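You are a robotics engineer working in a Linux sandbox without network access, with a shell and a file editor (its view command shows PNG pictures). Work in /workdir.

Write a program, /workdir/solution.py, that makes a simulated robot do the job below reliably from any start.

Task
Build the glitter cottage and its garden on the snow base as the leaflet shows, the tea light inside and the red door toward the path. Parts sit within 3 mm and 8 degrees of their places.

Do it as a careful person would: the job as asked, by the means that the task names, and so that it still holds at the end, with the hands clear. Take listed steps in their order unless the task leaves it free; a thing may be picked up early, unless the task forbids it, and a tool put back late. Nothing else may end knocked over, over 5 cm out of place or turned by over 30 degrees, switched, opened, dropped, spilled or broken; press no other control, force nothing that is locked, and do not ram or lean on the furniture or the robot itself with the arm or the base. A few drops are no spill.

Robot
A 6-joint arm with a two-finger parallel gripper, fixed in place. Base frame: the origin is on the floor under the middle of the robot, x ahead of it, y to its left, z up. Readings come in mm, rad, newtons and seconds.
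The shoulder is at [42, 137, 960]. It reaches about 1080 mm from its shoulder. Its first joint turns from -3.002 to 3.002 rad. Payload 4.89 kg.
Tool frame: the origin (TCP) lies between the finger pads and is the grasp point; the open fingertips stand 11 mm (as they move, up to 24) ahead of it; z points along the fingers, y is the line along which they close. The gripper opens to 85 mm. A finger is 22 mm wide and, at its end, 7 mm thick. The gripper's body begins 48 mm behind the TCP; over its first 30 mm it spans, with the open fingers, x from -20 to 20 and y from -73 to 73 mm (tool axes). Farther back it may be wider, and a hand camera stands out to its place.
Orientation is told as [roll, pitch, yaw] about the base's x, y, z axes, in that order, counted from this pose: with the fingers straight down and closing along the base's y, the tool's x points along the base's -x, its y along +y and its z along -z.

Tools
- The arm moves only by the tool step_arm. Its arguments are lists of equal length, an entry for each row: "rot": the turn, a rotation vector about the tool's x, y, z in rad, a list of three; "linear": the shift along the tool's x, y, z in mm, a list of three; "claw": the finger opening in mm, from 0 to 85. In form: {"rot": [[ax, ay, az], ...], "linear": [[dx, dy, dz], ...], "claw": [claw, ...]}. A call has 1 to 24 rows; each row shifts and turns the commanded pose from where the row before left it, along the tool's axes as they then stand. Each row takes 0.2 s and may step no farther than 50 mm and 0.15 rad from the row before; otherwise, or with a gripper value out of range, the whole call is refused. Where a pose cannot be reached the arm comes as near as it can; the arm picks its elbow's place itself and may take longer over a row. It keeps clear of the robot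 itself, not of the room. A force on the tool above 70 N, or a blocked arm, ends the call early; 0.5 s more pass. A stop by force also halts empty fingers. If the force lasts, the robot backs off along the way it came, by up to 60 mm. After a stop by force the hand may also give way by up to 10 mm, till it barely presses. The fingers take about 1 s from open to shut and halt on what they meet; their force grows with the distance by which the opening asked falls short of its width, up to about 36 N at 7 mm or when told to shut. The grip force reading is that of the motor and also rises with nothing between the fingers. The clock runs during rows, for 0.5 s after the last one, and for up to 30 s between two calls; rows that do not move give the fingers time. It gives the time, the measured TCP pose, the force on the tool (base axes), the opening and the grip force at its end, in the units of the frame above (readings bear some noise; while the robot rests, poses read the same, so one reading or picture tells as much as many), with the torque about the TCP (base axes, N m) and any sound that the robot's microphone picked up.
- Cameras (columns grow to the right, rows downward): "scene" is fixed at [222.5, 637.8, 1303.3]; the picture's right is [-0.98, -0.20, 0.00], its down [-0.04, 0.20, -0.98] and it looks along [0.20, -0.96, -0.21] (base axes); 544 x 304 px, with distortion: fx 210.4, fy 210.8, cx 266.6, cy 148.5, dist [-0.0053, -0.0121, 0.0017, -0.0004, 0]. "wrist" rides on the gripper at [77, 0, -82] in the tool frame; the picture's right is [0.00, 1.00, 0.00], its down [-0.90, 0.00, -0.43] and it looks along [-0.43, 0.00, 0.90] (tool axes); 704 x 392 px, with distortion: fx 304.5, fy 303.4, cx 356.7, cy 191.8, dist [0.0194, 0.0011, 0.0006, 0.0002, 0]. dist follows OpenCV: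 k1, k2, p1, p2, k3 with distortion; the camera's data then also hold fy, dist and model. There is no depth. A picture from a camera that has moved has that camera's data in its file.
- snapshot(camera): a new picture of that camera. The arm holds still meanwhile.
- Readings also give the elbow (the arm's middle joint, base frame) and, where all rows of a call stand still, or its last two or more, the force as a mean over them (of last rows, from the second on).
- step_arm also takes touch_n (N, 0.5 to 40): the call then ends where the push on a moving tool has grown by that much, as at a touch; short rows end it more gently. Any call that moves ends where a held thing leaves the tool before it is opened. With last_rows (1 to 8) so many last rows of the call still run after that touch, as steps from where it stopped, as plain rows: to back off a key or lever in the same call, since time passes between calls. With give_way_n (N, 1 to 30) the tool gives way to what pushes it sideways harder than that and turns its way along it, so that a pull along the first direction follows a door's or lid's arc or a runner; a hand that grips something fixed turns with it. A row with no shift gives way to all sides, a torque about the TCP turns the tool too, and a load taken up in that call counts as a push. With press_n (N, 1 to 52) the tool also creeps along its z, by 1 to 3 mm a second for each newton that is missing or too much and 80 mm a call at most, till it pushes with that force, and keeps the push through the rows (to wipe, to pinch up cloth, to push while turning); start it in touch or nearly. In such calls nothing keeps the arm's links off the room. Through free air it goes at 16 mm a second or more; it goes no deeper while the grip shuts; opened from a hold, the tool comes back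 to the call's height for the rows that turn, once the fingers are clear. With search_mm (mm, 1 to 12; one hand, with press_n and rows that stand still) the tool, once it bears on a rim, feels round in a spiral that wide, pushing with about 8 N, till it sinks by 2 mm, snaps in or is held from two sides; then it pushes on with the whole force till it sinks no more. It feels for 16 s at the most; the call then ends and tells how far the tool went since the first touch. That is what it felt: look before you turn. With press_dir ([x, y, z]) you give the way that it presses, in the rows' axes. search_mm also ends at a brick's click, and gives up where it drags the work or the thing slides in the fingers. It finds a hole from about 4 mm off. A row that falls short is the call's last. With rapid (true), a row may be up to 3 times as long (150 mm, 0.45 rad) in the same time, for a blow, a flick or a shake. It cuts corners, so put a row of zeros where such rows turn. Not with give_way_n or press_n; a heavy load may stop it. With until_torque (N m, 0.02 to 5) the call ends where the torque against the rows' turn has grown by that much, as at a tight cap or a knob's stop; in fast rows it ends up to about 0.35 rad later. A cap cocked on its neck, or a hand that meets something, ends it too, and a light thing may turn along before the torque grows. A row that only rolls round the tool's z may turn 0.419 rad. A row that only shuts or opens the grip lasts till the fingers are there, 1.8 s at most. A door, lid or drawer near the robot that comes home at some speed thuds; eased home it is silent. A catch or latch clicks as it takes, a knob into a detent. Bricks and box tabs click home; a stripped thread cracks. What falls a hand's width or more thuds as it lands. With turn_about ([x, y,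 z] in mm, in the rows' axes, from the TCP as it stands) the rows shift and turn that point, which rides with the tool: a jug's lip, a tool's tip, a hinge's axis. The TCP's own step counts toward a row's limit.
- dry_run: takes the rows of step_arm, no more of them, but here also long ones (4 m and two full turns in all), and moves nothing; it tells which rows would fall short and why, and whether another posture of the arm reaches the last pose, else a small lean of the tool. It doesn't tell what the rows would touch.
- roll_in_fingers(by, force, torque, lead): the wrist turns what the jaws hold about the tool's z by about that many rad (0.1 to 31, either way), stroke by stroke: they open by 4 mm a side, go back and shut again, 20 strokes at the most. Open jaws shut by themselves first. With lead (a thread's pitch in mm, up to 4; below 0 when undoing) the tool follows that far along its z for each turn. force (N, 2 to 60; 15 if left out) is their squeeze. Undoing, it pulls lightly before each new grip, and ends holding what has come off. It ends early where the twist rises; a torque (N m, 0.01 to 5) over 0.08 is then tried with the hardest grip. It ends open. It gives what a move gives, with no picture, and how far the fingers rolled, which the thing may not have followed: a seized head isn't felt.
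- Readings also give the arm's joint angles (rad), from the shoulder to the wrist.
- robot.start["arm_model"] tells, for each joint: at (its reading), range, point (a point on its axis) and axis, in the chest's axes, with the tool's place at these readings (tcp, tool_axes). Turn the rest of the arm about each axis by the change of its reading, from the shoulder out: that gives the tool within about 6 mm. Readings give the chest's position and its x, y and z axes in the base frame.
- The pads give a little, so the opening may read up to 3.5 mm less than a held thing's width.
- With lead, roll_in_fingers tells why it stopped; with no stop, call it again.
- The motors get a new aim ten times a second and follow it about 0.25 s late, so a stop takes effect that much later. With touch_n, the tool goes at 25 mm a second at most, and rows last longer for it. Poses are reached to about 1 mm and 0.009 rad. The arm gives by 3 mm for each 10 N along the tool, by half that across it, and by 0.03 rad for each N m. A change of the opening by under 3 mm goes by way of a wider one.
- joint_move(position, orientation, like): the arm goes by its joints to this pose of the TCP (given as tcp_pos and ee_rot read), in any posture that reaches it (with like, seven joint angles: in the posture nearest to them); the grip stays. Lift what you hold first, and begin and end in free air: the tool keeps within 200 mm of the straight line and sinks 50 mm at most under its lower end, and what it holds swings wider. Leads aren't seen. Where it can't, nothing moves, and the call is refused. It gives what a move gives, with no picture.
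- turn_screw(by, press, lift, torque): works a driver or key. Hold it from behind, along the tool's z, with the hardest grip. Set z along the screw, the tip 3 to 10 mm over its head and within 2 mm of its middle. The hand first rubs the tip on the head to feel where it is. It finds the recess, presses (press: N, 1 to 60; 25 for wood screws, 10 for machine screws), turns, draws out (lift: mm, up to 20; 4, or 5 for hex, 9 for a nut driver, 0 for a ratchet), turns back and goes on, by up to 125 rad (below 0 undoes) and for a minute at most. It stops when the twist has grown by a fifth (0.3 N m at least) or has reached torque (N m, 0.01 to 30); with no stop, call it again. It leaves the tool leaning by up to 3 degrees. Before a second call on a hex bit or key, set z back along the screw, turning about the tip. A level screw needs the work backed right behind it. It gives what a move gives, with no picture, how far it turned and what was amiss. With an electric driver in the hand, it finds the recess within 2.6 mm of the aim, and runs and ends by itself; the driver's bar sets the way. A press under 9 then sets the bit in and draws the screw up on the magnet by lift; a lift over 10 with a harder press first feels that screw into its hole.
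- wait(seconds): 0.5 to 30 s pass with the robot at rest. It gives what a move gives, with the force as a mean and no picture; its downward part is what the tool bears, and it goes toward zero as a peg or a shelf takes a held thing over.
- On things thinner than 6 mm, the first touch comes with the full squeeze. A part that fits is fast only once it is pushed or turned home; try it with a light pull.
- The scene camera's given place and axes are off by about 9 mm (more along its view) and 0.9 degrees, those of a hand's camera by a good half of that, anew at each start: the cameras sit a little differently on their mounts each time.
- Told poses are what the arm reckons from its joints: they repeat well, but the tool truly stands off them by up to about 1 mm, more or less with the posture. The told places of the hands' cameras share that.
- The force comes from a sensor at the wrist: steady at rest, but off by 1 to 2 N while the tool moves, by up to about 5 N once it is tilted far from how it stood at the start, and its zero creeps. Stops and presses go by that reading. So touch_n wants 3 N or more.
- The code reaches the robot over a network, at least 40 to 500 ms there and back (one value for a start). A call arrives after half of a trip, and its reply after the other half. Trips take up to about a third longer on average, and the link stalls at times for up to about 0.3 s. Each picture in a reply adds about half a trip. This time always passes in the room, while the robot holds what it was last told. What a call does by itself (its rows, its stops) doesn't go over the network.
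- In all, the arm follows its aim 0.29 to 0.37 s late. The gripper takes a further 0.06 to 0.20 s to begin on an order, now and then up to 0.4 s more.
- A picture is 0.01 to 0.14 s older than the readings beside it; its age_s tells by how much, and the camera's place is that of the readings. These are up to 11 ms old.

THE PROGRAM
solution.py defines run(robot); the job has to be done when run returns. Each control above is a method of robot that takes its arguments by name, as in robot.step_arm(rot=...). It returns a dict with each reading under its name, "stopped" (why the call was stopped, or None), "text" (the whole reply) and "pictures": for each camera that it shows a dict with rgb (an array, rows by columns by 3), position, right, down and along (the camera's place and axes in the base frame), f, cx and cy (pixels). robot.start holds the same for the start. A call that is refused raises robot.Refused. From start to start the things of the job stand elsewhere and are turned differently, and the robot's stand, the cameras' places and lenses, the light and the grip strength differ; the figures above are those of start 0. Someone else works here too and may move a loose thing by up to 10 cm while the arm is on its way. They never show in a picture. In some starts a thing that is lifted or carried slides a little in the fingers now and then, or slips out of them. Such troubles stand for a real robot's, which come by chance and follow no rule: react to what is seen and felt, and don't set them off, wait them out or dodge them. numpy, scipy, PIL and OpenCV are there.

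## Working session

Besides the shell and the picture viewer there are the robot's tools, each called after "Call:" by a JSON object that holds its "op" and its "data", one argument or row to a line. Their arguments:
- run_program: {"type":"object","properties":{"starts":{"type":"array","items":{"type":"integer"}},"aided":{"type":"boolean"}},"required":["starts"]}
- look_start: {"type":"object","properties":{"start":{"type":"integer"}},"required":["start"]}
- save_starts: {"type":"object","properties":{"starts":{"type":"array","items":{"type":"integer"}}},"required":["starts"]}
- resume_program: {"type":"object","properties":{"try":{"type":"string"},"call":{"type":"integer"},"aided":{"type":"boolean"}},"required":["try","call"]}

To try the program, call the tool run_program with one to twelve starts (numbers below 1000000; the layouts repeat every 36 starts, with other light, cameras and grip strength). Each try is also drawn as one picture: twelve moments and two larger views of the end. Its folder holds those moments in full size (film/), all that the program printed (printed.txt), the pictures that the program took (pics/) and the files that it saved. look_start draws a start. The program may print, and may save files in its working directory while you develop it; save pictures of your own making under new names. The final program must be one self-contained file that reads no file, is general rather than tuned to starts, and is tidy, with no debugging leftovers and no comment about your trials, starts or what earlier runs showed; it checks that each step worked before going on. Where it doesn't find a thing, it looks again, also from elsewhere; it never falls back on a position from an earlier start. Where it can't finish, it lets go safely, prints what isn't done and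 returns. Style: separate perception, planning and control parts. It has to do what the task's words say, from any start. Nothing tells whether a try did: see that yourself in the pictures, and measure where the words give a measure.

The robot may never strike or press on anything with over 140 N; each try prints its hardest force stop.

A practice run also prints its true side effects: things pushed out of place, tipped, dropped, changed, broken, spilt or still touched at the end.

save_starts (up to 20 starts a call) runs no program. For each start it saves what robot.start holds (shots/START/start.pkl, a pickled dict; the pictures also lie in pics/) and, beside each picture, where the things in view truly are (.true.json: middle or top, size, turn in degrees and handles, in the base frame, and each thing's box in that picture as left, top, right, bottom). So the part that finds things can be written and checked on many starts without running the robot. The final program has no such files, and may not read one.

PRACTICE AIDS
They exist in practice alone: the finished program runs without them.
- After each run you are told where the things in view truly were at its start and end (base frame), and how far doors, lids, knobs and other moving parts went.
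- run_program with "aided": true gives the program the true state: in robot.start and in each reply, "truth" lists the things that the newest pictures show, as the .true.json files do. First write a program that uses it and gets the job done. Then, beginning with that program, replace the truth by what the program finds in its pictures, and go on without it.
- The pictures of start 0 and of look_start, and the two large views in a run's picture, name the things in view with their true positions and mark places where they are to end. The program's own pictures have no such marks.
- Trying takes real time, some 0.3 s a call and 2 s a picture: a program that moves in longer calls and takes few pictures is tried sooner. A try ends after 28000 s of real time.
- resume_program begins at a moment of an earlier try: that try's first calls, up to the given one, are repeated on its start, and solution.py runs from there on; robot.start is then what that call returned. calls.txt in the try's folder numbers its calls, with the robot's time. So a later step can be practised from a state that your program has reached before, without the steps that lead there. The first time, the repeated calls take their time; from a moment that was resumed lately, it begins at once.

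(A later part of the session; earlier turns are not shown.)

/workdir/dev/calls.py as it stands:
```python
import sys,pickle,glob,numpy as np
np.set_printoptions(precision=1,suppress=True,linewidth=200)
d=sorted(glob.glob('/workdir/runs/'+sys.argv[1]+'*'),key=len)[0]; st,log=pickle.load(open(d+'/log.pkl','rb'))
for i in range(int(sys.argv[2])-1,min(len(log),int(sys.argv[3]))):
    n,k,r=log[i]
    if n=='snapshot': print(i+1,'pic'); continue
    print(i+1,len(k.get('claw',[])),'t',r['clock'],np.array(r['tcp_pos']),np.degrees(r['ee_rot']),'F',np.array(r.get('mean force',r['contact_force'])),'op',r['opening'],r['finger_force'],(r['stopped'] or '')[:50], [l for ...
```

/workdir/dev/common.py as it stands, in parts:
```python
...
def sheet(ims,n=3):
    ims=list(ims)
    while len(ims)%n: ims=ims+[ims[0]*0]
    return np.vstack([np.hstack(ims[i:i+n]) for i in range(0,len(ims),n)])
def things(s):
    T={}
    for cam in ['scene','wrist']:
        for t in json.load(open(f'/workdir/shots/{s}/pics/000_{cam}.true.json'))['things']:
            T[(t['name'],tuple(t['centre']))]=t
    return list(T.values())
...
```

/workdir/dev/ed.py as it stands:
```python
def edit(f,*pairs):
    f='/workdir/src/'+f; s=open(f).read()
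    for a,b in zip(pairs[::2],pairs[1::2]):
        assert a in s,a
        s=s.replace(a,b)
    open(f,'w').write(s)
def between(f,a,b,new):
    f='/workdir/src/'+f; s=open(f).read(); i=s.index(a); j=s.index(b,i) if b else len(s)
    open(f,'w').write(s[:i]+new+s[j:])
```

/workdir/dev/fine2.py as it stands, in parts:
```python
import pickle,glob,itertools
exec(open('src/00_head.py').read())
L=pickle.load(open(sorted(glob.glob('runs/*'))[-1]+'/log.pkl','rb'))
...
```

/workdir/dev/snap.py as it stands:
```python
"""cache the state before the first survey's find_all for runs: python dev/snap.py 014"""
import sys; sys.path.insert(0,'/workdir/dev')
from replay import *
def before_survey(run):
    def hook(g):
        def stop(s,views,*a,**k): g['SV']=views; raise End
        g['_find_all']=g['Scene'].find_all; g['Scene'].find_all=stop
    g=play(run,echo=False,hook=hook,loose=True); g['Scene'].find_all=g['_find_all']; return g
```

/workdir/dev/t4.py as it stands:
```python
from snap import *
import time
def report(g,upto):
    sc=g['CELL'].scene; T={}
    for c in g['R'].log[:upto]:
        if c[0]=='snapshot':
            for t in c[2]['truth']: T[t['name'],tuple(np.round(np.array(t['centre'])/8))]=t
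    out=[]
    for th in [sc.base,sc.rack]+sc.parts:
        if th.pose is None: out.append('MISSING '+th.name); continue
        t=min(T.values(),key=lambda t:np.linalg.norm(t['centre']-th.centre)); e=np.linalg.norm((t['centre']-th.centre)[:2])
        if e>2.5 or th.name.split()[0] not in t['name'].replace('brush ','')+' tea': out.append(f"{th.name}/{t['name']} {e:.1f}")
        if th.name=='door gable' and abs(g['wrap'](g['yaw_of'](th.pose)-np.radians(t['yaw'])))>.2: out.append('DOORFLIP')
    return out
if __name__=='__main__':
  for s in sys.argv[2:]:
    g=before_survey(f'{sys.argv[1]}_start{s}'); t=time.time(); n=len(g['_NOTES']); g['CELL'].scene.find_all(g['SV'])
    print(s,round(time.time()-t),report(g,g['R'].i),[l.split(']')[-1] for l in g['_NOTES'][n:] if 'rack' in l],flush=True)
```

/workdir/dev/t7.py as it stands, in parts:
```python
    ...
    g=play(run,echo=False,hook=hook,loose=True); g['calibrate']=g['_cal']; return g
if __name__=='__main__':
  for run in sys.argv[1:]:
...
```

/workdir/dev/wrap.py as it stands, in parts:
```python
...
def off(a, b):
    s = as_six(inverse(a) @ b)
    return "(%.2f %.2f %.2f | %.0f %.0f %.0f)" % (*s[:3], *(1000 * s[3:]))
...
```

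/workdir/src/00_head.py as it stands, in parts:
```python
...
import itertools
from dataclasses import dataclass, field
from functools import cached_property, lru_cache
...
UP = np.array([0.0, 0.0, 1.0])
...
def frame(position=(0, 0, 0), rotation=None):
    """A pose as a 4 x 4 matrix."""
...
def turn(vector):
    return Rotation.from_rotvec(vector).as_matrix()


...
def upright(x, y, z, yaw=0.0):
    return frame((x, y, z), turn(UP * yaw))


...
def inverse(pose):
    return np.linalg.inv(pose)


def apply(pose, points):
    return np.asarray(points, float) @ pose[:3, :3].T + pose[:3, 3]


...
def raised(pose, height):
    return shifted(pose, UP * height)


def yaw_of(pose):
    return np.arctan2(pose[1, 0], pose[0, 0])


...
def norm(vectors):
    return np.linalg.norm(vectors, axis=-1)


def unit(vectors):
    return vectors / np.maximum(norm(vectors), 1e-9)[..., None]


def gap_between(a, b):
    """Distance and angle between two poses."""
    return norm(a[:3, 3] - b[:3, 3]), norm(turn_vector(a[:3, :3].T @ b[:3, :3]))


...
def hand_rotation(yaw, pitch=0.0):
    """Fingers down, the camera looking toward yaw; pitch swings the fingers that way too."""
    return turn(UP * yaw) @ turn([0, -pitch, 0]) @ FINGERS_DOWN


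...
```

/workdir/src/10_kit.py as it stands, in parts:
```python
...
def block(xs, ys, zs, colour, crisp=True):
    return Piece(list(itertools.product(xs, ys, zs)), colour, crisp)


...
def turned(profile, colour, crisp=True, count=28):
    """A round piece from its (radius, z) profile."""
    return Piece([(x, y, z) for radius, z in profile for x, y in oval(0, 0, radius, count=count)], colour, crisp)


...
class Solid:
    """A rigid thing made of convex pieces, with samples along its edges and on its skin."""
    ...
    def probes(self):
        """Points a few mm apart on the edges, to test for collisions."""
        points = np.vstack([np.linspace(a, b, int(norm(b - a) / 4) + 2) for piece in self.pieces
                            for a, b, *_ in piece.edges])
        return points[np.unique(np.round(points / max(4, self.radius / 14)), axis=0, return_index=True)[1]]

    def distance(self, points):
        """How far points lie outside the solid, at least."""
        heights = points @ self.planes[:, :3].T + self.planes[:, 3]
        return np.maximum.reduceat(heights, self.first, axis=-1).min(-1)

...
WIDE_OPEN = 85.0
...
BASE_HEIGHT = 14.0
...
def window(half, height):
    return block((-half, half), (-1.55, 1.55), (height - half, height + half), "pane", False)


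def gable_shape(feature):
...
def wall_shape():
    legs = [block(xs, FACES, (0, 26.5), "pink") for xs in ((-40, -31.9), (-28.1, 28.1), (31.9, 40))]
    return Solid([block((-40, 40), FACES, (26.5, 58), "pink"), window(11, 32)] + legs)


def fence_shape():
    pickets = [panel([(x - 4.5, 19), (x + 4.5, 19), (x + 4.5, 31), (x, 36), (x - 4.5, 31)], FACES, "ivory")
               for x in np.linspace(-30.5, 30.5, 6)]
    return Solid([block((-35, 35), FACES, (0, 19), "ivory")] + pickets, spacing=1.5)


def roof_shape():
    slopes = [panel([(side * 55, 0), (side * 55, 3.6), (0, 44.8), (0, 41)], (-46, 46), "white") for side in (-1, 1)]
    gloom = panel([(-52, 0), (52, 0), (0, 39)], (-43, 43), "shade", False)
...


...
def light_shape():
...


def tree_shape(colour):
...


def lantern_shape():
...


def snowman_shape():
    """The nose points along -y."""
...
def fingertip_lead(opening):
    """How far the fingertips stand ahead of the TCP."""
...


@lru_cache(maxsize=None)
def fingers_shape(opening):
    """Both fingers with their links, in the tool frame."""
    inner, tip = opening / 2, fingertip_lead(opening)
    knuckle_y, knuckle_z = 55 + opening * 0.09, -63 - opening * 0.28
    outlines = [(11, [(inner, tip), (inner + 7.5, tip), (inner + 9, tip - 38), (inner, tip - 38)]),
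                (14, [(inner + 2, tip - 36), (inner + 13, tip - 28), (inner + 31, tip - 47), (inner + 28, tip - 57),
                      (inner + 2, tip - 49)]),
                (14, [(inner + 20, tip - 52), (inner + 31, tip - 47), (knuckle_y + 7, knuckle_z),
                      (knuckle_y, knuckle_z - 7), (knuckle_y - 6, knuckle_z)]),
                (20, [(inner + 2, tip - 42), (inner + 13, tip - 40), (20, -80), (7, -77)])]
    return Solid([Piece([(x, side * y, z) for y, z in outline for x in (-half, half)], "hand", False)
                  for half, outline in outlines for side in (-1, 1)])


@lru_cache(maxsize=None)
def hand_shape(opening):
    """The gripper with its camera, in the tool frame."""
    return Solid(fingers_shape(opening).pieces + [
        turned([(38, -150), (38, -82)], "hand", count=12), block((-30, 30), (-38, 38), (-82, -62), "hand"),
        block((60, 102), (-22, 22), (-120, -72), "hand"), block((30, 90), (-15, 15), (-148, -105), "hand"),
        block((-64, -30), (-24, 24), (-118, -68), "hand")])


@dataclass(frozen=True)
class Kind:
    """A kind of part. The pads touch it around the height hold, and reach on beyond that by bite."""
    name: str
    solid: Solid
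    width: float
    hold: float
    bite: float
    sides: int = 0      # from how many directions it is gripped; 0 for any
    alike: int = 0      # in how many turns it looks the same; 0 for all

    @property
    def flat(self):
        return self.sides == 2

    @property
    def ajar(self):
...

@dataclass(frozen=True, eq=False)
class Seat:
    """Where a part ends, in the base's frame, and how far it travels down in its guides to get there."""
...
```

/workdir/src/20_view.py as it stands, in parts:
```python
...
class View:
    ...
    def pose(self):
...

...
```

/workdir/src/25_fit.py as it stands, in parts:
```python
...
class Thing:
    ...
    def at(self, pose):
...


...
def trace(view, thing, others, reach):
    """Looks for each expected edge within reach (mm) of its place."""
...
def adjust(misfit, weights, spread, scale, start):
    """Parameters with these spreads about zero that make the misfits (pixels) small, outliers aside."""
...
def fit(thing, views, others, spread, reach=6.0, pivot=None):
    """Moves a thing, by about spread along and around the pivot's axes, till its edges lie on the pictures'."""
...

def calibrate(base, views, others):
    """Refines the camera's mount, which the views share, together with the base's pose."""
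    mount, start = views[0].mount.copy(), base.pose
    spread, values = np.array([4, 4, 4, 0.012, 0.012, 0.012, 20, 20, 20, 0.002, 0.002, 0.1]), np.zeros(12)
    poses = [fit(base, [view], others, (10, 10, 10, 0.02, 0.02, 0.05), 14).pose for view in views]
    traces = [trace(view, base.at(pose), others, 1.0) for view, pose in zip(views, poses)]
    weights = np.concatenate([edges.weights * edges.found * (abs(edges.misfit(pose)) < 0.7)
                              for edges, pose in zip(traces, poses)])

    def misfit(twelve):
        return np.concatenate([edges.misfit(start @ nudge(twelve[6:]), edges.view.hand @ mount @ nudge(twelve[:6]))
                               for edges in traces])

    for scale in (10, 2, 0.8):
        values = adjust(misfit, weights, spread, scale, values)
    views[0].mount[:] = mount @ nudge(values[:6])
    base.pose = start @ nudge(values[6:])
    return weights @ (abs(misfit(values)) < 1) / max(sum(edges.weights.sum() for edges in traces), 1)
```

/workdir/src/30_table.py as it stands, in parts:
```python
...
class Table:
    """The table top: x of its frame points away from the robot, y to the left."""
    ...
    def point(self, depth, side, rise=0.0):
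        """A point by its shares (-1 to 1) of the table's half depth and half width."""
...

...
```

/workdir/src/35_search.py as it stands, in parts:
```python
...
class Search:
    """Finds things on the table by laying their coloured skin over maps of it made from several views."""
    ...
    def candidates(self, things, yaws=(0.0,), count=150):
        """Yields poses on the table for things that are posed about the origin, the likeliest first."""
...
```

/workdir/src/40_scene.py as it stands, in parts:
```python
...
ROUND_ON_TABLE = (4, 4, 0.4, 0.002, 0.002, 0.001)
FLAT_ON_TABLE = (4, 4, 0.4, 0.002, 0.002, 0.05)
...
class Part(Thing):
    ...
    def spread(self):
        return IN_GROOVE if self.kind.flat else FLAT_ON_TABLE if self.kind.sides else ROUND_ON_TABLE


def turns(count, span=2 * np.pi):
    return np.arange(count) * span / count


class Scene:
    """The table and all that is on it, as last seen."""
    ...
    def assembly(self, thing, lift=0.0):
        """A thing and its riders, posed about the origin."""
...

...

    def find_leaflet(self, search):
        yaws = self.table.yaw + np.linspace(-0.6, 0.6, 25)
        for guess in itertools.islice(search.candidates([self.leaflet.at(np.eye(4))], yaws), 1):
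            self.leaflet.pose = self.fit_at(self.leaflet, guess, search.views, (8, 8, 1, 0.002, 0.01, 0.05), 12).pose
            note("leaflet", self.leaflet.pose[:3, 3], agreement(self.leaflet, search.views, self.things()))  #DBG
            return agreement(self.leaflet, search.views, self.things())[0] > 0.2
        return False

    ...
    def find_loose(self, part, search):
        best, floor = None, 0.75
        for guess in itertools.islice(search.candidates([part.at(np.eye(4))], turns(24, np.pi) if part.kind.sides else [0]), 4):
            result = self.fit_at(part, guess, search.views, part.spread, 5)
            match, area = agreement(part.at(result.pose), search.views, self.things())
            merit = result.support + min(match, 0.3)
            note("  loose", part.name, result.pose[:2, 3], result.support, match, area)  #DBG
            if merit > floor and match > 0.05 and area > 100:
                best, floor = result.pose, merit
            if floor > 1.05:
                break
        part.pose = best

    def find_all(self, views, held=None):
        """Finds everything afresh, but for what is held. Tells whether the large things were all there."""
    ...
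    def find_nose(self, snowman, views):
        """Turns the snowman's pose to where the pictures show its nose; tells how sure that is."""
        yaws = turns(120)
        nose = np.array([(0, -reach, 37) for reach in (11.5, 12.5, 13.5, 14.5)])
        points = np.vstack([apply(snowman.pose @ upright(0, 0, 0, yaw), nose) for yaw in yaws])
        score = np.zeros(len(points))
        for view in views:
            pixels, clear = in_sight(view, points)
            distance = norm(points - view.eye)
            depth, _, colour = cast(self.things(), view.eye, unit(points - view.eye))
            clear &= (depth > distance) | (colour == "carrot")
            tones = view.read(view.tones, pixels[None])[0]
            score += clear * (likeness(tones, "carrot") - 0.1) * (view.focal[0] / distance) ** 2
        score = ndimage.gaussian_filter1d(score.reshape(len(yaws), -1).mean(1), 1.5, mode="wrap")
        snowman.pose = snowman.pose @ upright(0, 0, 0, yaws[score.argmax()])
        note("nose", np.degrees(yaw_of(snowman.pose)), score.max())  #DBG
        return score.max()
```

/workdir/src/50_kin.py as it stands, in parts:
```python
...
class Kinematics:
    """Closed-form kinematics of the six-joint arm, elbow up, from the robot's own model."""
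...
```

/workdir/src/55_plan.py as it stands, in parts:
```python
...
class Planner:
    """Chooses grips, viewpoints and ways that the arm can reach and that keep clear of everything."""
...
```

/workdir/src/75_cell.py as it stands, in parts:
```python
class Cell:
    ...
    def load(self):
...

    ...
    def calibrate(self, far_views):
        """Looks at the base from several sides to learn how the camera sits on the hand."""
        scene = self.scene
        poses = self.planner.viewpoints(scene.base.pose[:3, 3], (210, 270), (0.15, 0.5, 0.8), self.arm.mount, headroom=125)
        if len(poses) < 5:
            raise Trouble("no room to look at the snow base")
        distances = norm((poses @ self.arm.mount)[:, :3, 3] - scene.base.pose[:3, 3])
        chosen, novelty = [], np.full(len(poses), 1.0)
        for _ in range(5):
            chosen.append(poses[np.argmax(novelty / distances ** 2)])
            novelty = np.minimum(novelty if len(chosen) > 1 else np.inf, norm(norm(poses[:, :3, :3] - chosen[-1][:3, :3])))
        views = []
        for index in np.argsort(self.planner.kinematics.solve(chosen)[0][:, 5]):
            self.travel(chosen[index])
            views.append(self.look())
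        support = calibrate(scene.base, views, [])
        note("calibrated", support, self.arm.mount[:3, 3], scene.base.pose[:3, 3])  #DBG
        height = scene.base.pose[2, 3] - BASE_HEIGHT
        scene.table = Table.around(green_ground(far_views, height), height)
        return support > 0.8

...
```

View /workdir/view/a.png

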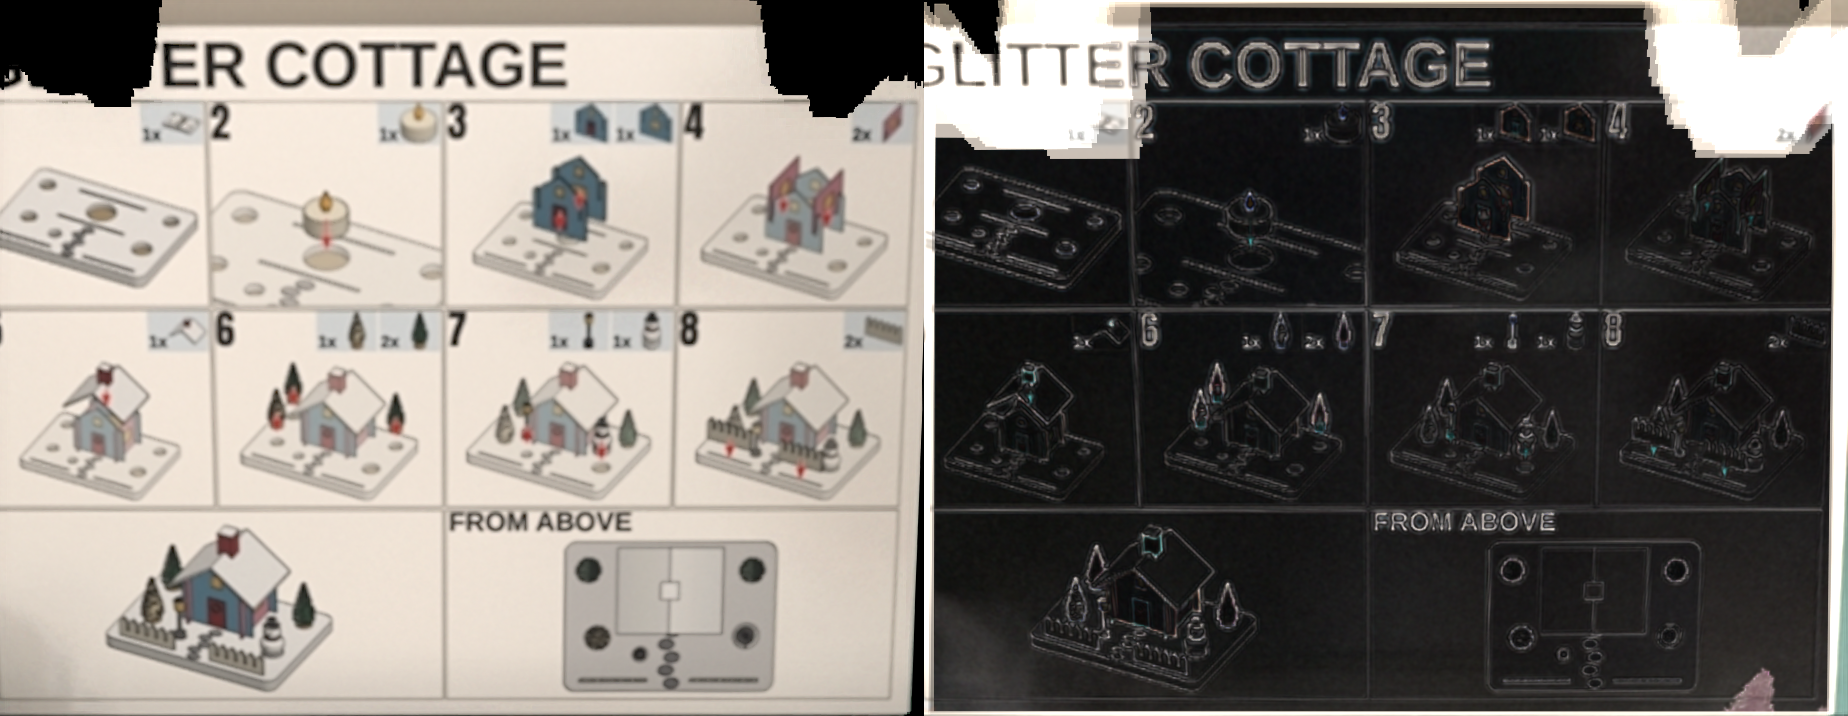

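```bash
cd /workdir/dev && python - <<'EOF'
from ed import *
edit('25_fit.py','''def calibrate(base, views, others):
    """Refines the camera's mount, which the views share, together with the base's pose."""''','''def calibrate(base, views, poses):
    """Refines the camera's mount, which the views share, till the poses in which they show the base agree."""''',
'''    poses = [fit(base, [view], others, (10, 10, 10, 0.02, 0.02, 0.05), 14).pose for view in views]
    traces = [trace(view, base.at(pose), others, 1.0) for view, pose in zip(views, poses)]''','''    traces = [trace(view, base.at(pose), [], 1.0) for view, pose in zip(views, poses)]''',
'''    for scale in (10, 2, 0.8):
        values = adjust(misfit, weights, spread, scale, values)
    views[0]''','''    for scale in (40, 10, 2, 0.8):
        values = adjust(misfit, weights, spread, scale, values)
    views[0]''',
'np.array([4, 4, 4, 0.012, 0.012, 0.012, 20','np.array([6, 6, 6, 0.012, 0.012, 0.012, 20')
edit('40_scene.py','''    def find_leaflet(self''','''    def base_in(self, view):
        """Where one view shows the bare base, even if the camera's told place is well off."""
        guesses = Search([view], self.table).candidates(self.assembly(self.base, BASE_HEIGHT), [yaw_of(self.base.pose)], 300)
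        poses = [self.base.pose] + [raised(guess, BASE_HEIGHT) for guess in itertools.islice(guesses, 1)]
        fits = [fit(self.base.at(pose), [view], [], (10, 10, 10, 0.02, 0.02, 0.05), 14) for pose in poses]
        return max(fits, key=lambda result: result.support).pose

    def find_leaflet(self''')
edit('75_cell.py','calibrate(scene.base, views, [])','calibrate(scene.base, views, [scene.base_in(view) for view in views])')
EOF
cat > t9.py <<'EOF'
from snap import *
def truth_of(log,upto=None):
    T={}
    for c in log[:upto]:
        if c[0]=='snapshot':
            for t in c[2]['truth']: T[t['name'],tuple(np.round(np.array(t['centre'])/8))]=t
    return list(T.values())
from t4 import report
for run in sys.argv[1:]:
    s=int(run.split('start')[-1]); g=before_survey(run); sc=g['CELL'].scene; sc.find_all(g['SV']); R=g['R']
    print(s,[l for l in g['_NOTES'] if 'calib' in l],report(g,R.i),flush=True)
    st=dict(R.start); st['pictures']={}
    pickle.dump(dict(table=(sc.table.pose, sc.table.half), mount=g['CELL'].arm.mount, poses=[t.pose for t in [sc.base, sc.rack, sc.leaflet] + sc.parts],start=st,truth=truth_of(R.log,R.i)),open(f'/tmp/scene{s}.pkl','wb'))
EOF
export OMP_NUM_THREADS=1; (python t9.py 016_start32 014_start0 014_start1 014_start2 013_start3 014_start4 014_start5 &  python t9.py 014_start6 014_start7 014_start8 014_start9 014_start11 014_start12; wait)
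python - <<'EOF'
import pickle,glob
S=pickle.load(open('/workdir/dev/scenes.pkl','rb'))
for f in glob.glob('/tmp/scene*.pkl'): S[int(f[10:-4])]=pickle.load(open(f,'rb'))
pickle.dump(dict(sorted(S.items())),open('/workdir/dev/scenes.pkl','wb')); print(sorted(S))
EOF
```

```text
6 ['[8] calibrated 0.99 [ 77.83  -4.34 -74.11] [962.6   77.45 764.57]'] ['tea light/battery tea light 2.5', 'green tree/green brush tree 2.6', 'lantern/toy lantern post 3.2']
32 ['[8] calibrated 0.98 [ 62.26   1.05 -65.51] [904.51 120.17 764.  ]'] ['snow base/snow base 2.9', 'tea light/battery tea light 2.6', 'window gable/window gable 3.1', 'door gable/door gable 2.5', 'side wall/side wall 2.5', 'snowman/toy snowman 2.8', 'fence/picket fence 2.6']
7 ['[8] calibrated 0.98 [ 72.36  -3.83 -86.99] [790.22  46.04 763.15]'] []
0 ['[8] calibrated 0.98 [ 77.92   1.33 -83.41] [851.3   65.91 763.86]'] []
8 ['[8] calibrated 0.98 [ 78.45   3.61 -79.72] [892.23  61.32 763.86]'] []
1 ['[8] calibrated 0.98 [ 68.29  -4.17 -77.81] [ 580.3  -663.2   763.42]'] []
9 ['[8] calibrated 0.98 [ 75.21   1.95 -81.11] [896.09  78.26 764.27]'] ['door gable/door gable 2.5']
2 ['[8] calibrated 0.98 [ 79.17   1.18 -88.49] [778.87 133.31 763.63]'] []
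3 ['[8] calibrated 0.98 [ 78.24   2.91 -77.46] [ 713.51 -150.75  764.06]'] []
11 ['[8] calibrated 0.98 [ 73.44  -1.04 -89.66] [797.45  -4.28 764.87]'] []
4 ['[8] calibrated 0.99 [ 75.43  -0.3  -80.92] [858.55 -28.45 763.57]'] ['window gable/window gable 2.8', 'snowman/toy snowman 2.8']
12 ['[8] calibrated 0.99 [ 73.65   3.99 -81.7 ] [861.7  112.36 764.4 ]'] []
5 ['[9] calibrated 0.98 [ 74.79  -4.27 -79.58] [ 758.1  -149.98  764.31]'] []
[0, 1, 2, 3, 4, 5, 6, 7, 8, 9, 10, 11, 12, 13, 14, 15, 16, 17, 18, 19, 20, 21, 22, 23, 24, 25, 26, 27, 28, 29, 30, 31, 32, 33, 34, 35]
```

```bash
cd /workdir && for s in 1 8 9; do n=$(grep -m1 'left the tool' runs/014_start$s/notes.txt | sed 's/\[\([0-9]*\)\].*/\1/'); echo "start $s call $n"; python dev/calls.py 014_start$s $((n-6)) $n | cut -c1-150; done
```

```text
start 1 call 39
33 7 t 83.2 [ 490.4 -852.7  782.5] [   0.1  -15.8 -105.1] F [ 0.3 -0.5  0. ] op 49.3 0.1  []
34 pic
35 3 t 86.3 [ 490.4 -852.6  782.7] [   0.   -15.8 -105.1] F [ 0.5 -0.7  0.2] op 35.3 38.2  []
36 pic
37 6 t 88.8 [ 490.1 -852.6  804. ] [   0.   -15.8 -105.1] F [ 0.   0.3 -1. ] op 35.3 38.3  []
38 pic
39 20 t 92.6 [ 572.5 -711.5  907.5] [ -0.3 -16.3 -92.6] F [-0.3 -1.7 -1.3] op 27.2 0.1 stopped in row 14: the held thing left the tool; t ['heard: thu
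start 8 call 87
81 9 t 155.1 [ 839.1 -140.9  787.5] [   0.1    0.1 -165.1] F [-0.4 -0.4  0.8] op 38.0 0.1  []
82 pic
83 3 t 157.2 [ 839.1 -140.9  787.6] [   0.1    0.1 -165.1] F [-0.3 -0.7  1.1] op 25.5 23.6  []
84 pic
85 6 t 159.2 [ 838.7 -140.5  809.8] [   0.1    0.1 -165.1] F [-0.6 -0.2 -0.2] op 25.5 23.7  []
86 pic
87 18 t 161.5 [ 838.8 -139.6  910.7] [   0.     0.1 -165. ] F [-0.8 -0.4 -0.2] op 16.0 0.1 stopped in row 8: the held thing left the tool; th []
start 9 call 165
159 7 t 278.3 [ 758.6 -228.7  819.7] [  0.1 -20.1 -44.9] F [0.5 0.7 0.4] op 26.5 0.1  []
160 pic
161 3 t 280.4 [ 758.6 -228.6  819.8] [  0.2 -20.1 -44.9] F [0.4 0.8 0.5] op 13.2 28.3  []
162 pic
163 6 t 282.5 [ 758.5 -228.9  841.8] [  0.1 -20.1 -44.9] F [ 0.7  0.7 -0.6] op 13.2 27.7  []
164 pic
165 23 t 287.5 [852.5 112.3 903.6] [ -0.2 -19.8  -4.6] F [ 2.  -0.1 -1.2] op 4.8 0.1 stopped in row 22: the held thing left the tool; t ['heard: thud'
```

```bash
cd /workdir/dev && cat > scn.py <<'EOF'
from common import *
load('0','1','2','3','4','5')
def note(*a): pass
SC=pickle.load(open('/workdir/dev/scenes.pkl','rb'))
def setup(s):
    d=SC[s]; sc=Scene(); sc.table=Table(*d['table'])
    for t,p in zip([sc.base,sc.rack,sc.leaflet]+sc.parts,d['poses']): t.pose=p.copy()
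    for p in sc.parts:
        if p.kind.flat: p.holder=sc.rack
    return sc,Planner(Kinematics(d['start']),sc)
COL={'white':(250,250,250),'wood':(80,140,190),'paper':(200,225,235),'blue':(190,130,60),'pink':(170,130,230),'red':(30,30,170),'fir':(40,90,20),'straw':(150,200,220),'black':(0,0,0),'socket':(120,150,170),'hand':(90,90,90)}
def top(sc,label='',k=.55,extra=()):
    im=np.full((int(680*k),int(880*k),3),60,'u1'); T=inverse(sc.table.pose)
    def px(P): q=apply(T,P); return np.round(np.c_[440-q[:,1],290-q[:,0]]*k).astype('i4')
    cv2.fillConvexPoly(im,px(np.array([sc.table.point(a,b) for a,b in((-1,-1),(-1,1),(1,1),(1,-1))])),(110,130,80))
    P=[(apply(t.pose,p.corners),p.colour) for t in list(sc.things())+list(extra) for p in t.solid.pieces if p.colour!='shade']
    for c,col in sorted(P,key=lambda a:a[0][:,2].max()):
        h=cv2.convexHull(px(c)); cv2.fillConvexPoly(im,h,COL.get(col,(215,215,215))); cv2.polylines(im,[h],True,tuple(int(.7*x) for x in COL.get(col,(215,215,215))))
    a=np.linspace(-2,2,200)
    for r in (922,1033): cv2.polylines(im,[px(np.c_[60+r*np.cos(a),r*np.sin(a),0*a])],False,(0,0,255))
    cv2.putText(im,str(label),(5,20),0,.6,(255,255,255),2); return im
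if __name__=='__main__':
    cv2.imwrite('/workdir/view/a.png',sheet([top(setup(int(s))[0],s) for s in sys.argv[1:]],4))
EOF
python scn.py 0 1 4 6 8 9 12 14 15 16 17 19 24 32 34 35
```

```text
(no output)
```

View /workdir/view/a.png

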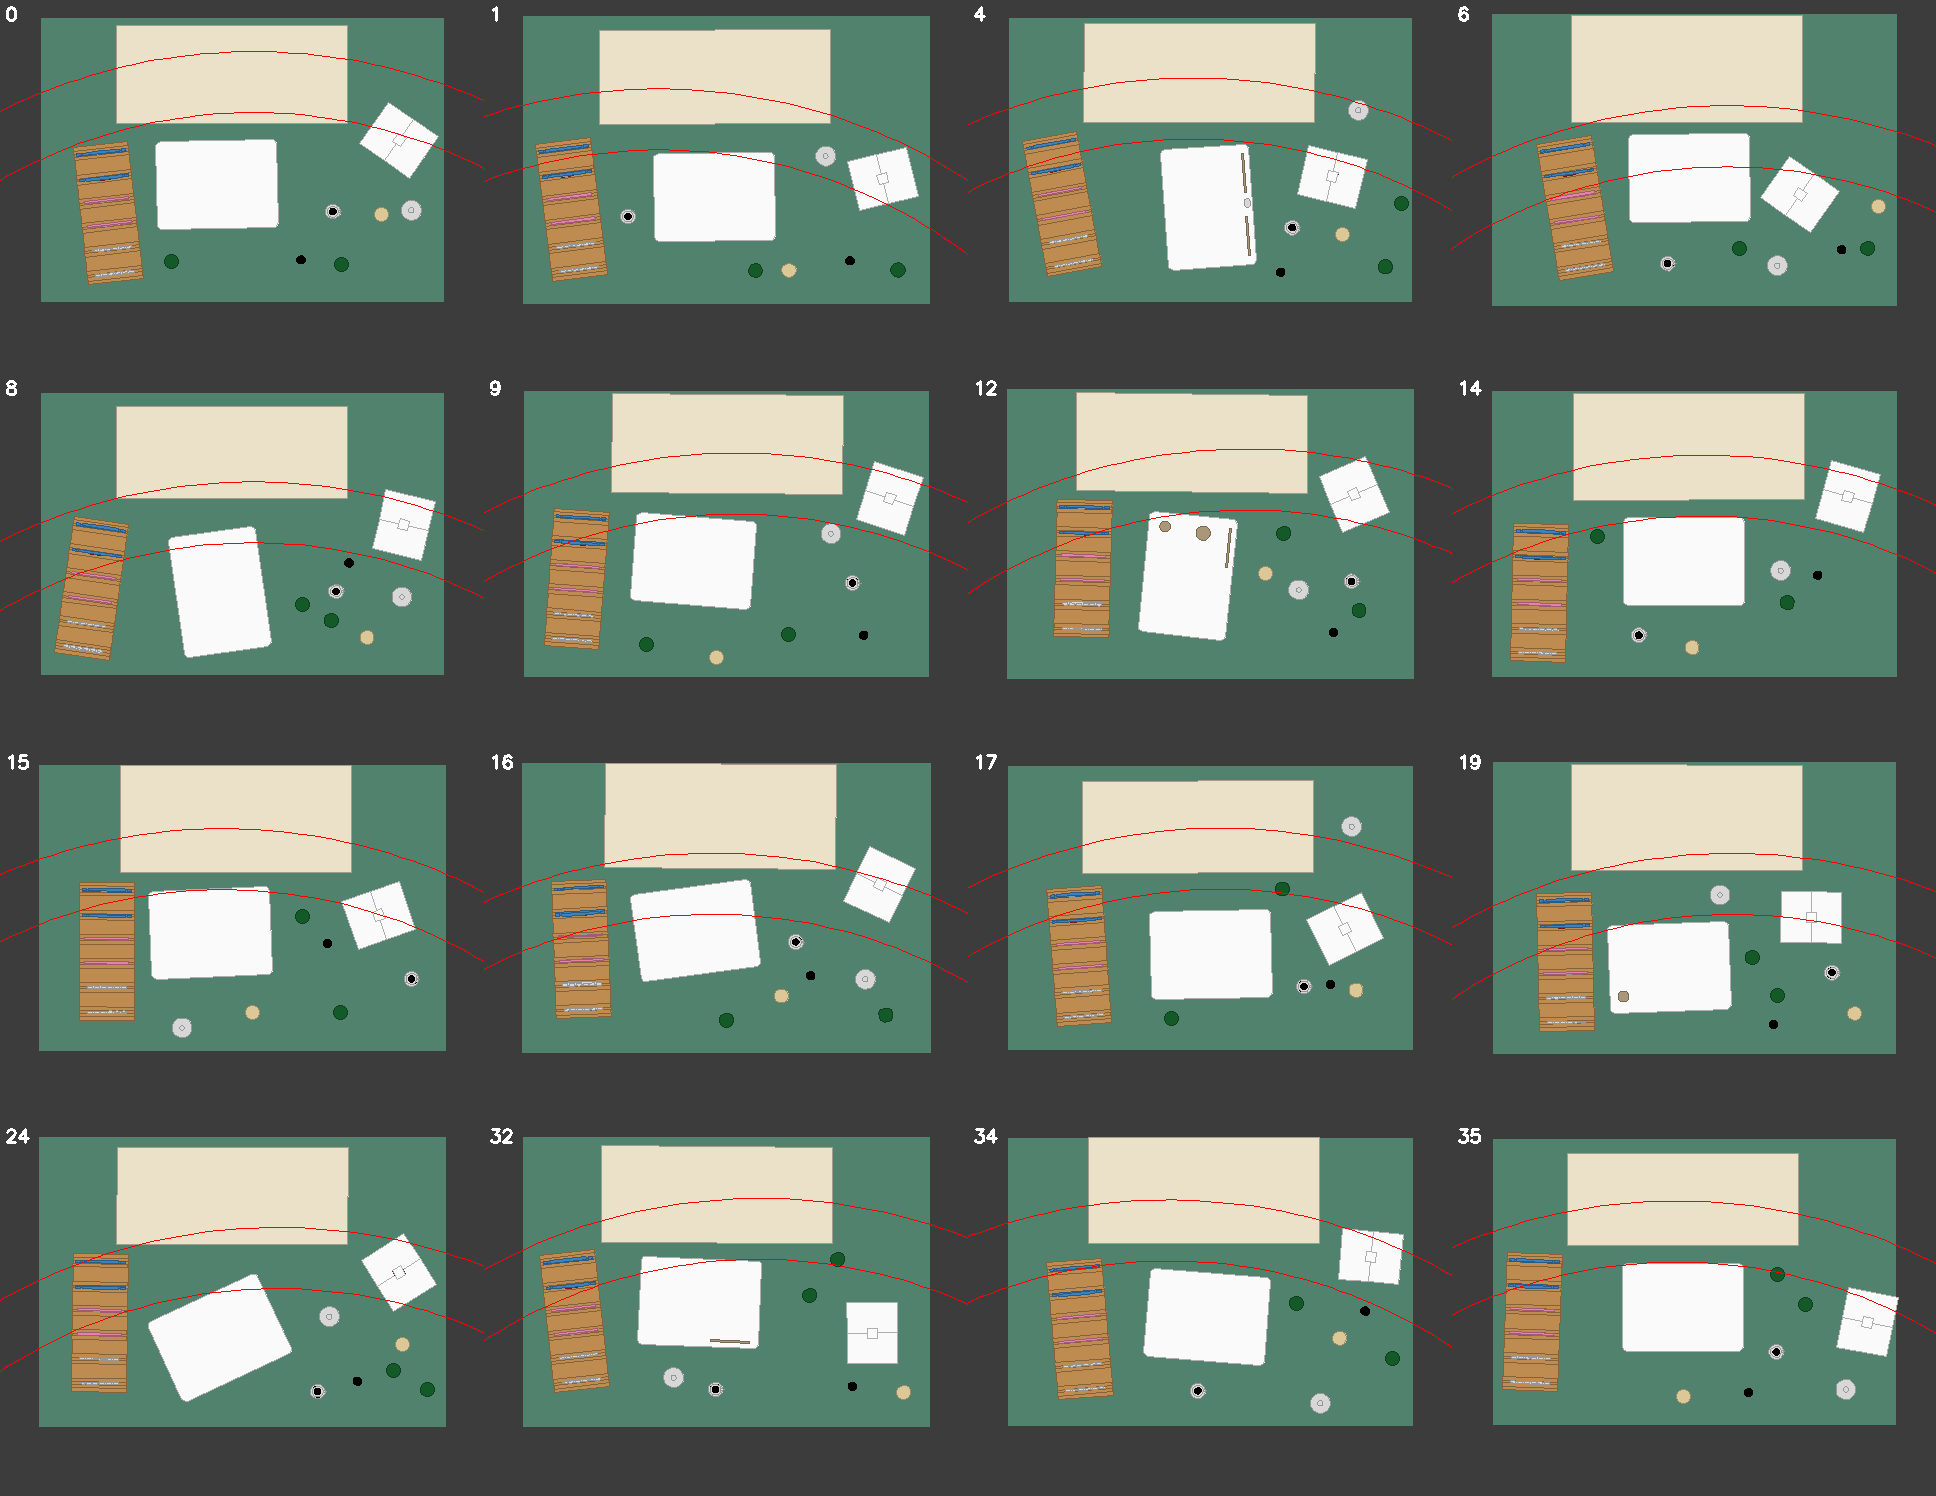

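```bash
cd /workdir && cp -r src /workdir/dev/src_draft1 && cd dev && python - <<'EOF'
from ed import *
edit('00_head.py','from dataclasses import dataclass, field','from dataclasses import dataclass, field, replace',
'''def yaw_of(pose):''','''def spun(pose, yaw):
    """A pose turned about its own z."""
    return pose @ upright(0, 0, 0, yaw)


def turns(count, span=2 * np.pi):
    return np.arange(count) * span / count


def yaw_of(pose):''',
'''def gap_between(a, b):''','''def swing(a, b):
    """The smallest rotation that takes the direction a to b."""
    axis = np.cross(a, b)
    return turn(unit(axis) * np.arctan2(norm(axis), np.dot(a, b)))


def gap_between(a, b):''')
edit('40_scene.py','''def turns(count, span=2 * np.pi):
    return np.arange(count) * span / count


''','')
between('10_kit.py','@lru_cache(maxsize=None)\ndef hand_shape','@dataclass(frozen=True, eq=False)\nclass Seat','''@lru_cache(maxsize=None)
def hand_shape(opening, shut=None):
    """The gripper with its camera, in the tool frame; with shut, also the pads once they have closed to that."""
    pads = fingers_shape(shut).pieces[:2] if shut else []
    return Solid(fingers_shape(opening).pieces + pads + [
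        turned([(38, -150), (38, -82)], "hand", count=12), block((-30, 30), (-38, 38), (-82, -62), "hand"),
        block((60, 102), (-22, 22), (-120, -72), "hand"), block((30, 90), (-15, 15), (-148, -105), "hand"),
        block((-64, -30), (-24, 24), (-118, -68), "hand")])


# =============================================================================
# The parts, their grips and their seats
# =============================================================================

@dataclass(frozen=True, eq=False)
class Grip:
    """The hand's pose in a thing's frame, the point between the pads, and the thing's width there."""
    pose: np.ndarray
    middle: np.ndarray
    width: float
    cost: float = 0.0
    precise: bool = False
    edgewise: bool = False

    @property
    def ajar(self):
        """The opening at which the fingers pass over the thing."""
        return min(WIDE_OPEN, round(self.width + 13))

    def spun(self, yaw):
        return replace(self, pose=upright(0, 0, 0, yaw) @ self.pose, middle=turn(UP * yaw) @ self.middle)


def pinch(middle, width, rotation, bite, slide=0.0, **traits):
    """A grip whose pads reach past its middle by bite, and lie off it by slide along their breadth."""
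    middle = np.array(middle, float)
    position = middle - rotation[:, 2] * (fingertip_lead(width) - bite) + rotation[:, 0] * slide
    return Grip(frame(position, rotation), middle, width, **traits)


def pitched_grips(width, holds, precise_up_to, farthest):
    """Grips that close along y, for each hold (x, z, bite, slide) and pitch; the first hold is the best."""
    return [pinch((x, 0, z), width, hand_rotation(0, pitch), bite, slide * np.sign(pitch),
                  cost=1.5 * abs(pitch) + 2 * np.clip(-pitch, 0, 0.35) + 0.5 * (index > 0),
                  precise=index == 0 and abs(pitch) <= np.radians(precise_up_to + 1))
            for index, (x, z, bite, slide) in enumerate(holds)
            for pitch in np.radians(np.arange(-farthest, farthest + 1, 10))]


def edge_grips(first, second, inward, cost=0.0):
    """Grips on a plate that lies flat, between two points (x, z) of its rim, leaning to the side away from inward."""
    first, second, inward = (np.array([x, 0, z], float) for x, z in (first, second, inward))
    across, grips = unit(second - first), []
    inward = unit(inward - across * (inward @ across))
    for face, lean, closing in itertools.product((-1, 1), np.radians((0, 20, 35, 45, 55)), (across, -across)):
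        down = np.array([0, face, 0])
        along = down * np.cos(lean) + inward * np.sin(lean)
        rotation = np.array([np.cross(closing, along), closing, along]).T
        low_side = np.sign(rotation[:, 0] @ down) if lean else 0
        grip = pinch((first + second) / 2 + 0.8 * down, norm(second - first), rotation, 0, -11 * low_side,
                     cost=cost + 1 + lean, edgewise=True)
        grips.append(replace(grip, middle=(first + second) / 2))
    return grips


@dataclass(frozen=True, eq=False)
class Kind:
    name: str
    solid: Solid
    grips: list
    sides: int = 24     # in how many turns about the part's z each grip can be taken
    alike: int = 24     # in how many turns the part looks the same

    @property
    def flat(self):
        return self.sides == 2

    @property
    def round(self):
        return self.sides == 24

    @cached_property
    def rows(self):
        """For each grip, cheapest first, its turns about z; those in which the hand would hit the part are None."""
        def clear(grip):
            hand = hand_shape(grip.ajar)
            return min(hand.distance(apply(inverse(grip.pose), self.solid.probes)).min(),
                       self.solid.distance(apply(grip.pose, hand.corners)).min()) > (grip.ajar - grip.width) / 2 - 1.5

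        return [[grip.spun(yaw) for yaw in turns(self.sides)]
                for grip in sorted(self.grips, key=lambda grip: grip.cost) if clear(grip)]


DOOR = block((-11, 11), (-3.5, -1.4), (10, 50), "red", False)
GABLE_GRIPS = (pitched_grips(3, [(0, 84, 14, 0)], 40, 50) + pitched_grips(3, [(30, 60, 8, 0), (-30, 60, 8, 0)], -9, 90)
               + edge_grips((25, 0), (39.5, 70.45), (-1, 0)))
TREE_GRIPS = pitched_grips(25, [(0, 20, 6.5, 0), (0, 20, 4, 5)], 30, 90)

TEA_LIGHT = Kind("tea light", light_shape(), pitched_grips(36, [(0, 13.8, 2.6, 0), (0, 10.5, 3.5, -5)], 20, 130))
DOOR_GABLE = Kind("door gable", gable_shape(DOOR), GABLE_GRIPS, sides=2, alike=1)
WINDOW_GABLE = Kind("window gable", gable_shape(window(10, 42)), GABLE_GRIPS, sides=2, alike=2)
SIDE_WALL = Kind("side wall", wall_shape(), sides=2, alike=2, grips=(
    pitched_grips(3, [(0, 48, 10, 0), (28, 46, 8, 0), (-28, 46, 8, 0)], 40, 90)
    + edge_grips((-40, 44), (40, 44), (0, -1)) + edge_grips((20, 0), (20, 58), (-1, 0), 0.5)))
FENCE = Kind("fence", fence_shape(), sides=2, alike=2, grips=(
    pitched_grips(3, [(0, 26, 10, 0), (24, 24, 7, 0), (-24, 24, 7, 0)], 40, 90)
    + edge_grips((-35, 26), (35, 26), (0, -1)) + edge_grips((18.3, 0), (18.3, 36), (-1, 0), 1)))
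ROOF = Kind("roof", roof_shape(), pitched_grips(18, [(0, 58, 9, 0), (0, 60, 6, 0)], 40, 110), sides=4, alike=2)
GREEN_TREE = Kind("green tree", tree_shape("fir"), TREE_GRIPS)
CREAM_TREE = Kind("cream tree", tree_shape("straw"), TREE_GRIPS)
LANTERN = Kind("lantern", lantern_shape(), pitched_grips(13, [(0, 55, 8, 0), (0, 54, 3.5, 7)], 30, 90))
SNOWMAN = Kind("snowman", snowman_shape(), pitched_grips(27, [(0, 19.7, 6.5, 0), (0, 19.7, 4, 5)], 30, 90), alike=1)


''')
edit('10_kit.py','"""For each grip, cheapest first, its turns about z; those in which the hand would hit the part are None."""','"""For each grip in which the hand clears the part, cheapest first, its turns about z."""')
edit('40_scene.py','FLAT_ON_TABLE if self.kind.sides else ROUND_ON_TABLE','ROUND_ON_TABLE if self.kind.round else FLAT_ON_TABLE','turns(24, np.pi) if part.kind.sides else [0]','[0] if part.kind.round else turns(24, np.pi)')
EOF
python - <<'EOF'
from common import *
load('0','1')
for k in (TEA_LIGHT,DOOR_GABLE,WINDOW_GABLE,SIDE_WALL,FENCE,ROOF,GREEN_TREE,LANTERN,SNOWMAN):
    t=time.time(); print(k.name,len(k.grips),len(k.rows),'edge',sum(r[0].edgewise for r in k.rows),'precise',[int(round(np.degrees(np.arctan2(r[0].pose[0,2],-r[0].pose[2,2])))) for r in k.rows if r[0].precise],round(time.time()-t,2))
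EOF
```

```text
tea light 54 54 edge 0 precise [0, 10, 20, -10, -20] 0.04
door gable 69 59 edge 16 precise [0, 10, 20, -10, 30, 40, -20, -30, -40] 0.03
window gable 69 61 edge 16 precise [0, 10, 20, -10, 30, 40, -20, -30, -40] 0.01
side wall 97 97 edge 40 precise [0, 10, 20, -10, 30, 40, -20, -30, -40] 0.02
fence 97 93 edge 36 precise [0, 10, 20, -10, 30, 40, -20, -30, -40] 0.02
roof 46 9 edge 0 precise [] 0.01
green tree 38 38 edge 0 precise [0, 10, 20, -10, 30, -20, -30] 0.03
lantern 38 24 edge 0 precise [0, 10, 20, -10, 30, -20, -30] 0.03
snowman 38 18 edge 0 precise [] 0.04
```

```bash
cd /workdir/dev && python - <<'EOF'
from ed import *
between('10_kit.py','def edge_grips','@dataclass(frozen=True, eq=False)\nclass Kind','''def edge_grips(first, second, inward, leans=(0, 20, 35, 45, 55), cost=1.0):
    """Grips on a plate that lies flat, between two points (x, z) of its rim; the fingers lean to point inward."""
    first, second, inward = (np.array([x, 0, z], float) for x, z in (first, second, inward))
    middle, across, grips = (first + second) / 2, unit(second - first), []
    inward = unit(inward - across * (inward @ across))
    for face, lean, closing in itertools.product((-1, 1), np.radians(leans), (across, -across)):
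        down = np.array([0, face, 0])
        along = down * np.cos(lean) + inward * np.sin(lean)
        rotation = np.array([np.cross(closing, along), closing, along]).T
        lowest = middle + 0.8 * down - (2.3 / np.tan(2 * lean) * inward if lean else 0)
        grip = pinch(lowest, norm(second - first), rotation, 0, -11 * np.sign(lean * rotation[:, 0] @ down),
                     cost=cost + lean, edgewise=True)
        grips.append(replace(grip, middle=middle))
    return grips


''')
between('10_kit.py','    @cached_property\n    def rows','DOOR = ','''    def admits(self, grip):
        """Whether the open hand clears the part, and the pads close on nothing but their hold."""
        hand, probes = hand_shape(grip.ajar), apply(inverse(grip.pose), self.solid.probes)
        return (min(hand.distance(probes).min(), self.solid.distance(apply(grip.pose, hand.corners)).min()) > 1.5
                and (grip.edgewise or fingers_shape(grip.width).distance(probes).min() > -0.8))

    @cached_property
    def rows(self):
        """For each grip, the cheapest first, its turns about z; those that the part does not admit cost inf."""
        rows = [[grip.spun(yaw) for yaw in turns(self.sides)] for grip in sorted(self.grips, key=lambda grip: grip.cost)]
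        return [[grip if self.admits(grip) else replace(grip, cost=np.inf) for grip in row] for row in rows]


''')
edit('10_kit.py','edge_grips((25, 0), (39.5, 70.45), (-1, 0)))','edge_grips((26, 0), (40, 71), (-1, 0), (20, 35, 45, 55)) + edge_grips((45.5, 0), (45.5, 71.3), (-1, 0), (0,)))',
'(-1, 0), 0.5)','(-1, 0), cost=1.5)','(-1, 0), 1)','(-1, 0), cost=2)',
'points[np.unique(np.round(points / max(4, self.radius / 14)), axis=0, return_index=True)[1]]','points[np.unique(np.round(points / max(3, self.radius / 14)), axis=0, return_index=True)[1]]')
EOF
python - <<'EOF'
from common import *
load('0','1')
for k in (TEA_LIGHT,DOOR_GABLE,WINDOW_GABLE,SIDE_WALL,FENCE,ROOF,GREEN_TREE,LANTERN,SNOWMAN):
    t=time.time(); print(k.name,len(k.solid.probes),len(k.grips),'edge',sum(r[0].edgewise and np.isfinite(r[0].cost) for r in k.rows),' '.join(f"{int(round(np.degrees(np.arctan2(r[0].pose[0,2],-r[0].pose[2,2]))))}{'p' if r[0].precise else ''}:{sum(np.isfinite(g.cost) for g in r)}" for r in k.rows if not r[0].edgewise and sum(np.isfinite(g.cost) for g in r)<k.sides),round(time.time()-t,2))
EOF
```

```text
tea light 194 54 edge 0  0.26
door gable 173 69 edge 20 90:0 -90:0 0.05
window gable 138 69 edge 20  0.02
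side wall 138 97 edge 40  0.04
fence 118 97 edge 40  0.04
roof 292 46 edge 0 50:2 60:2 70:2 -50:2 -60:2 -70:2 100:2 110:0 100:2 -100:2 110:2 -110:0 -100:2 -110:2 0.06
green tree 321 38 edge 0  0.27
lantern 217 38 edge 0  0.21
snowman 489 38 edge 0 0p:18 10p:18 0:18 20p:18 -10p:18 10:20 30p:20 20:22 40:22 -10:20 -20p:18 30:22 -30p:20 -20:22 -40:22 -30:22 0.69
```

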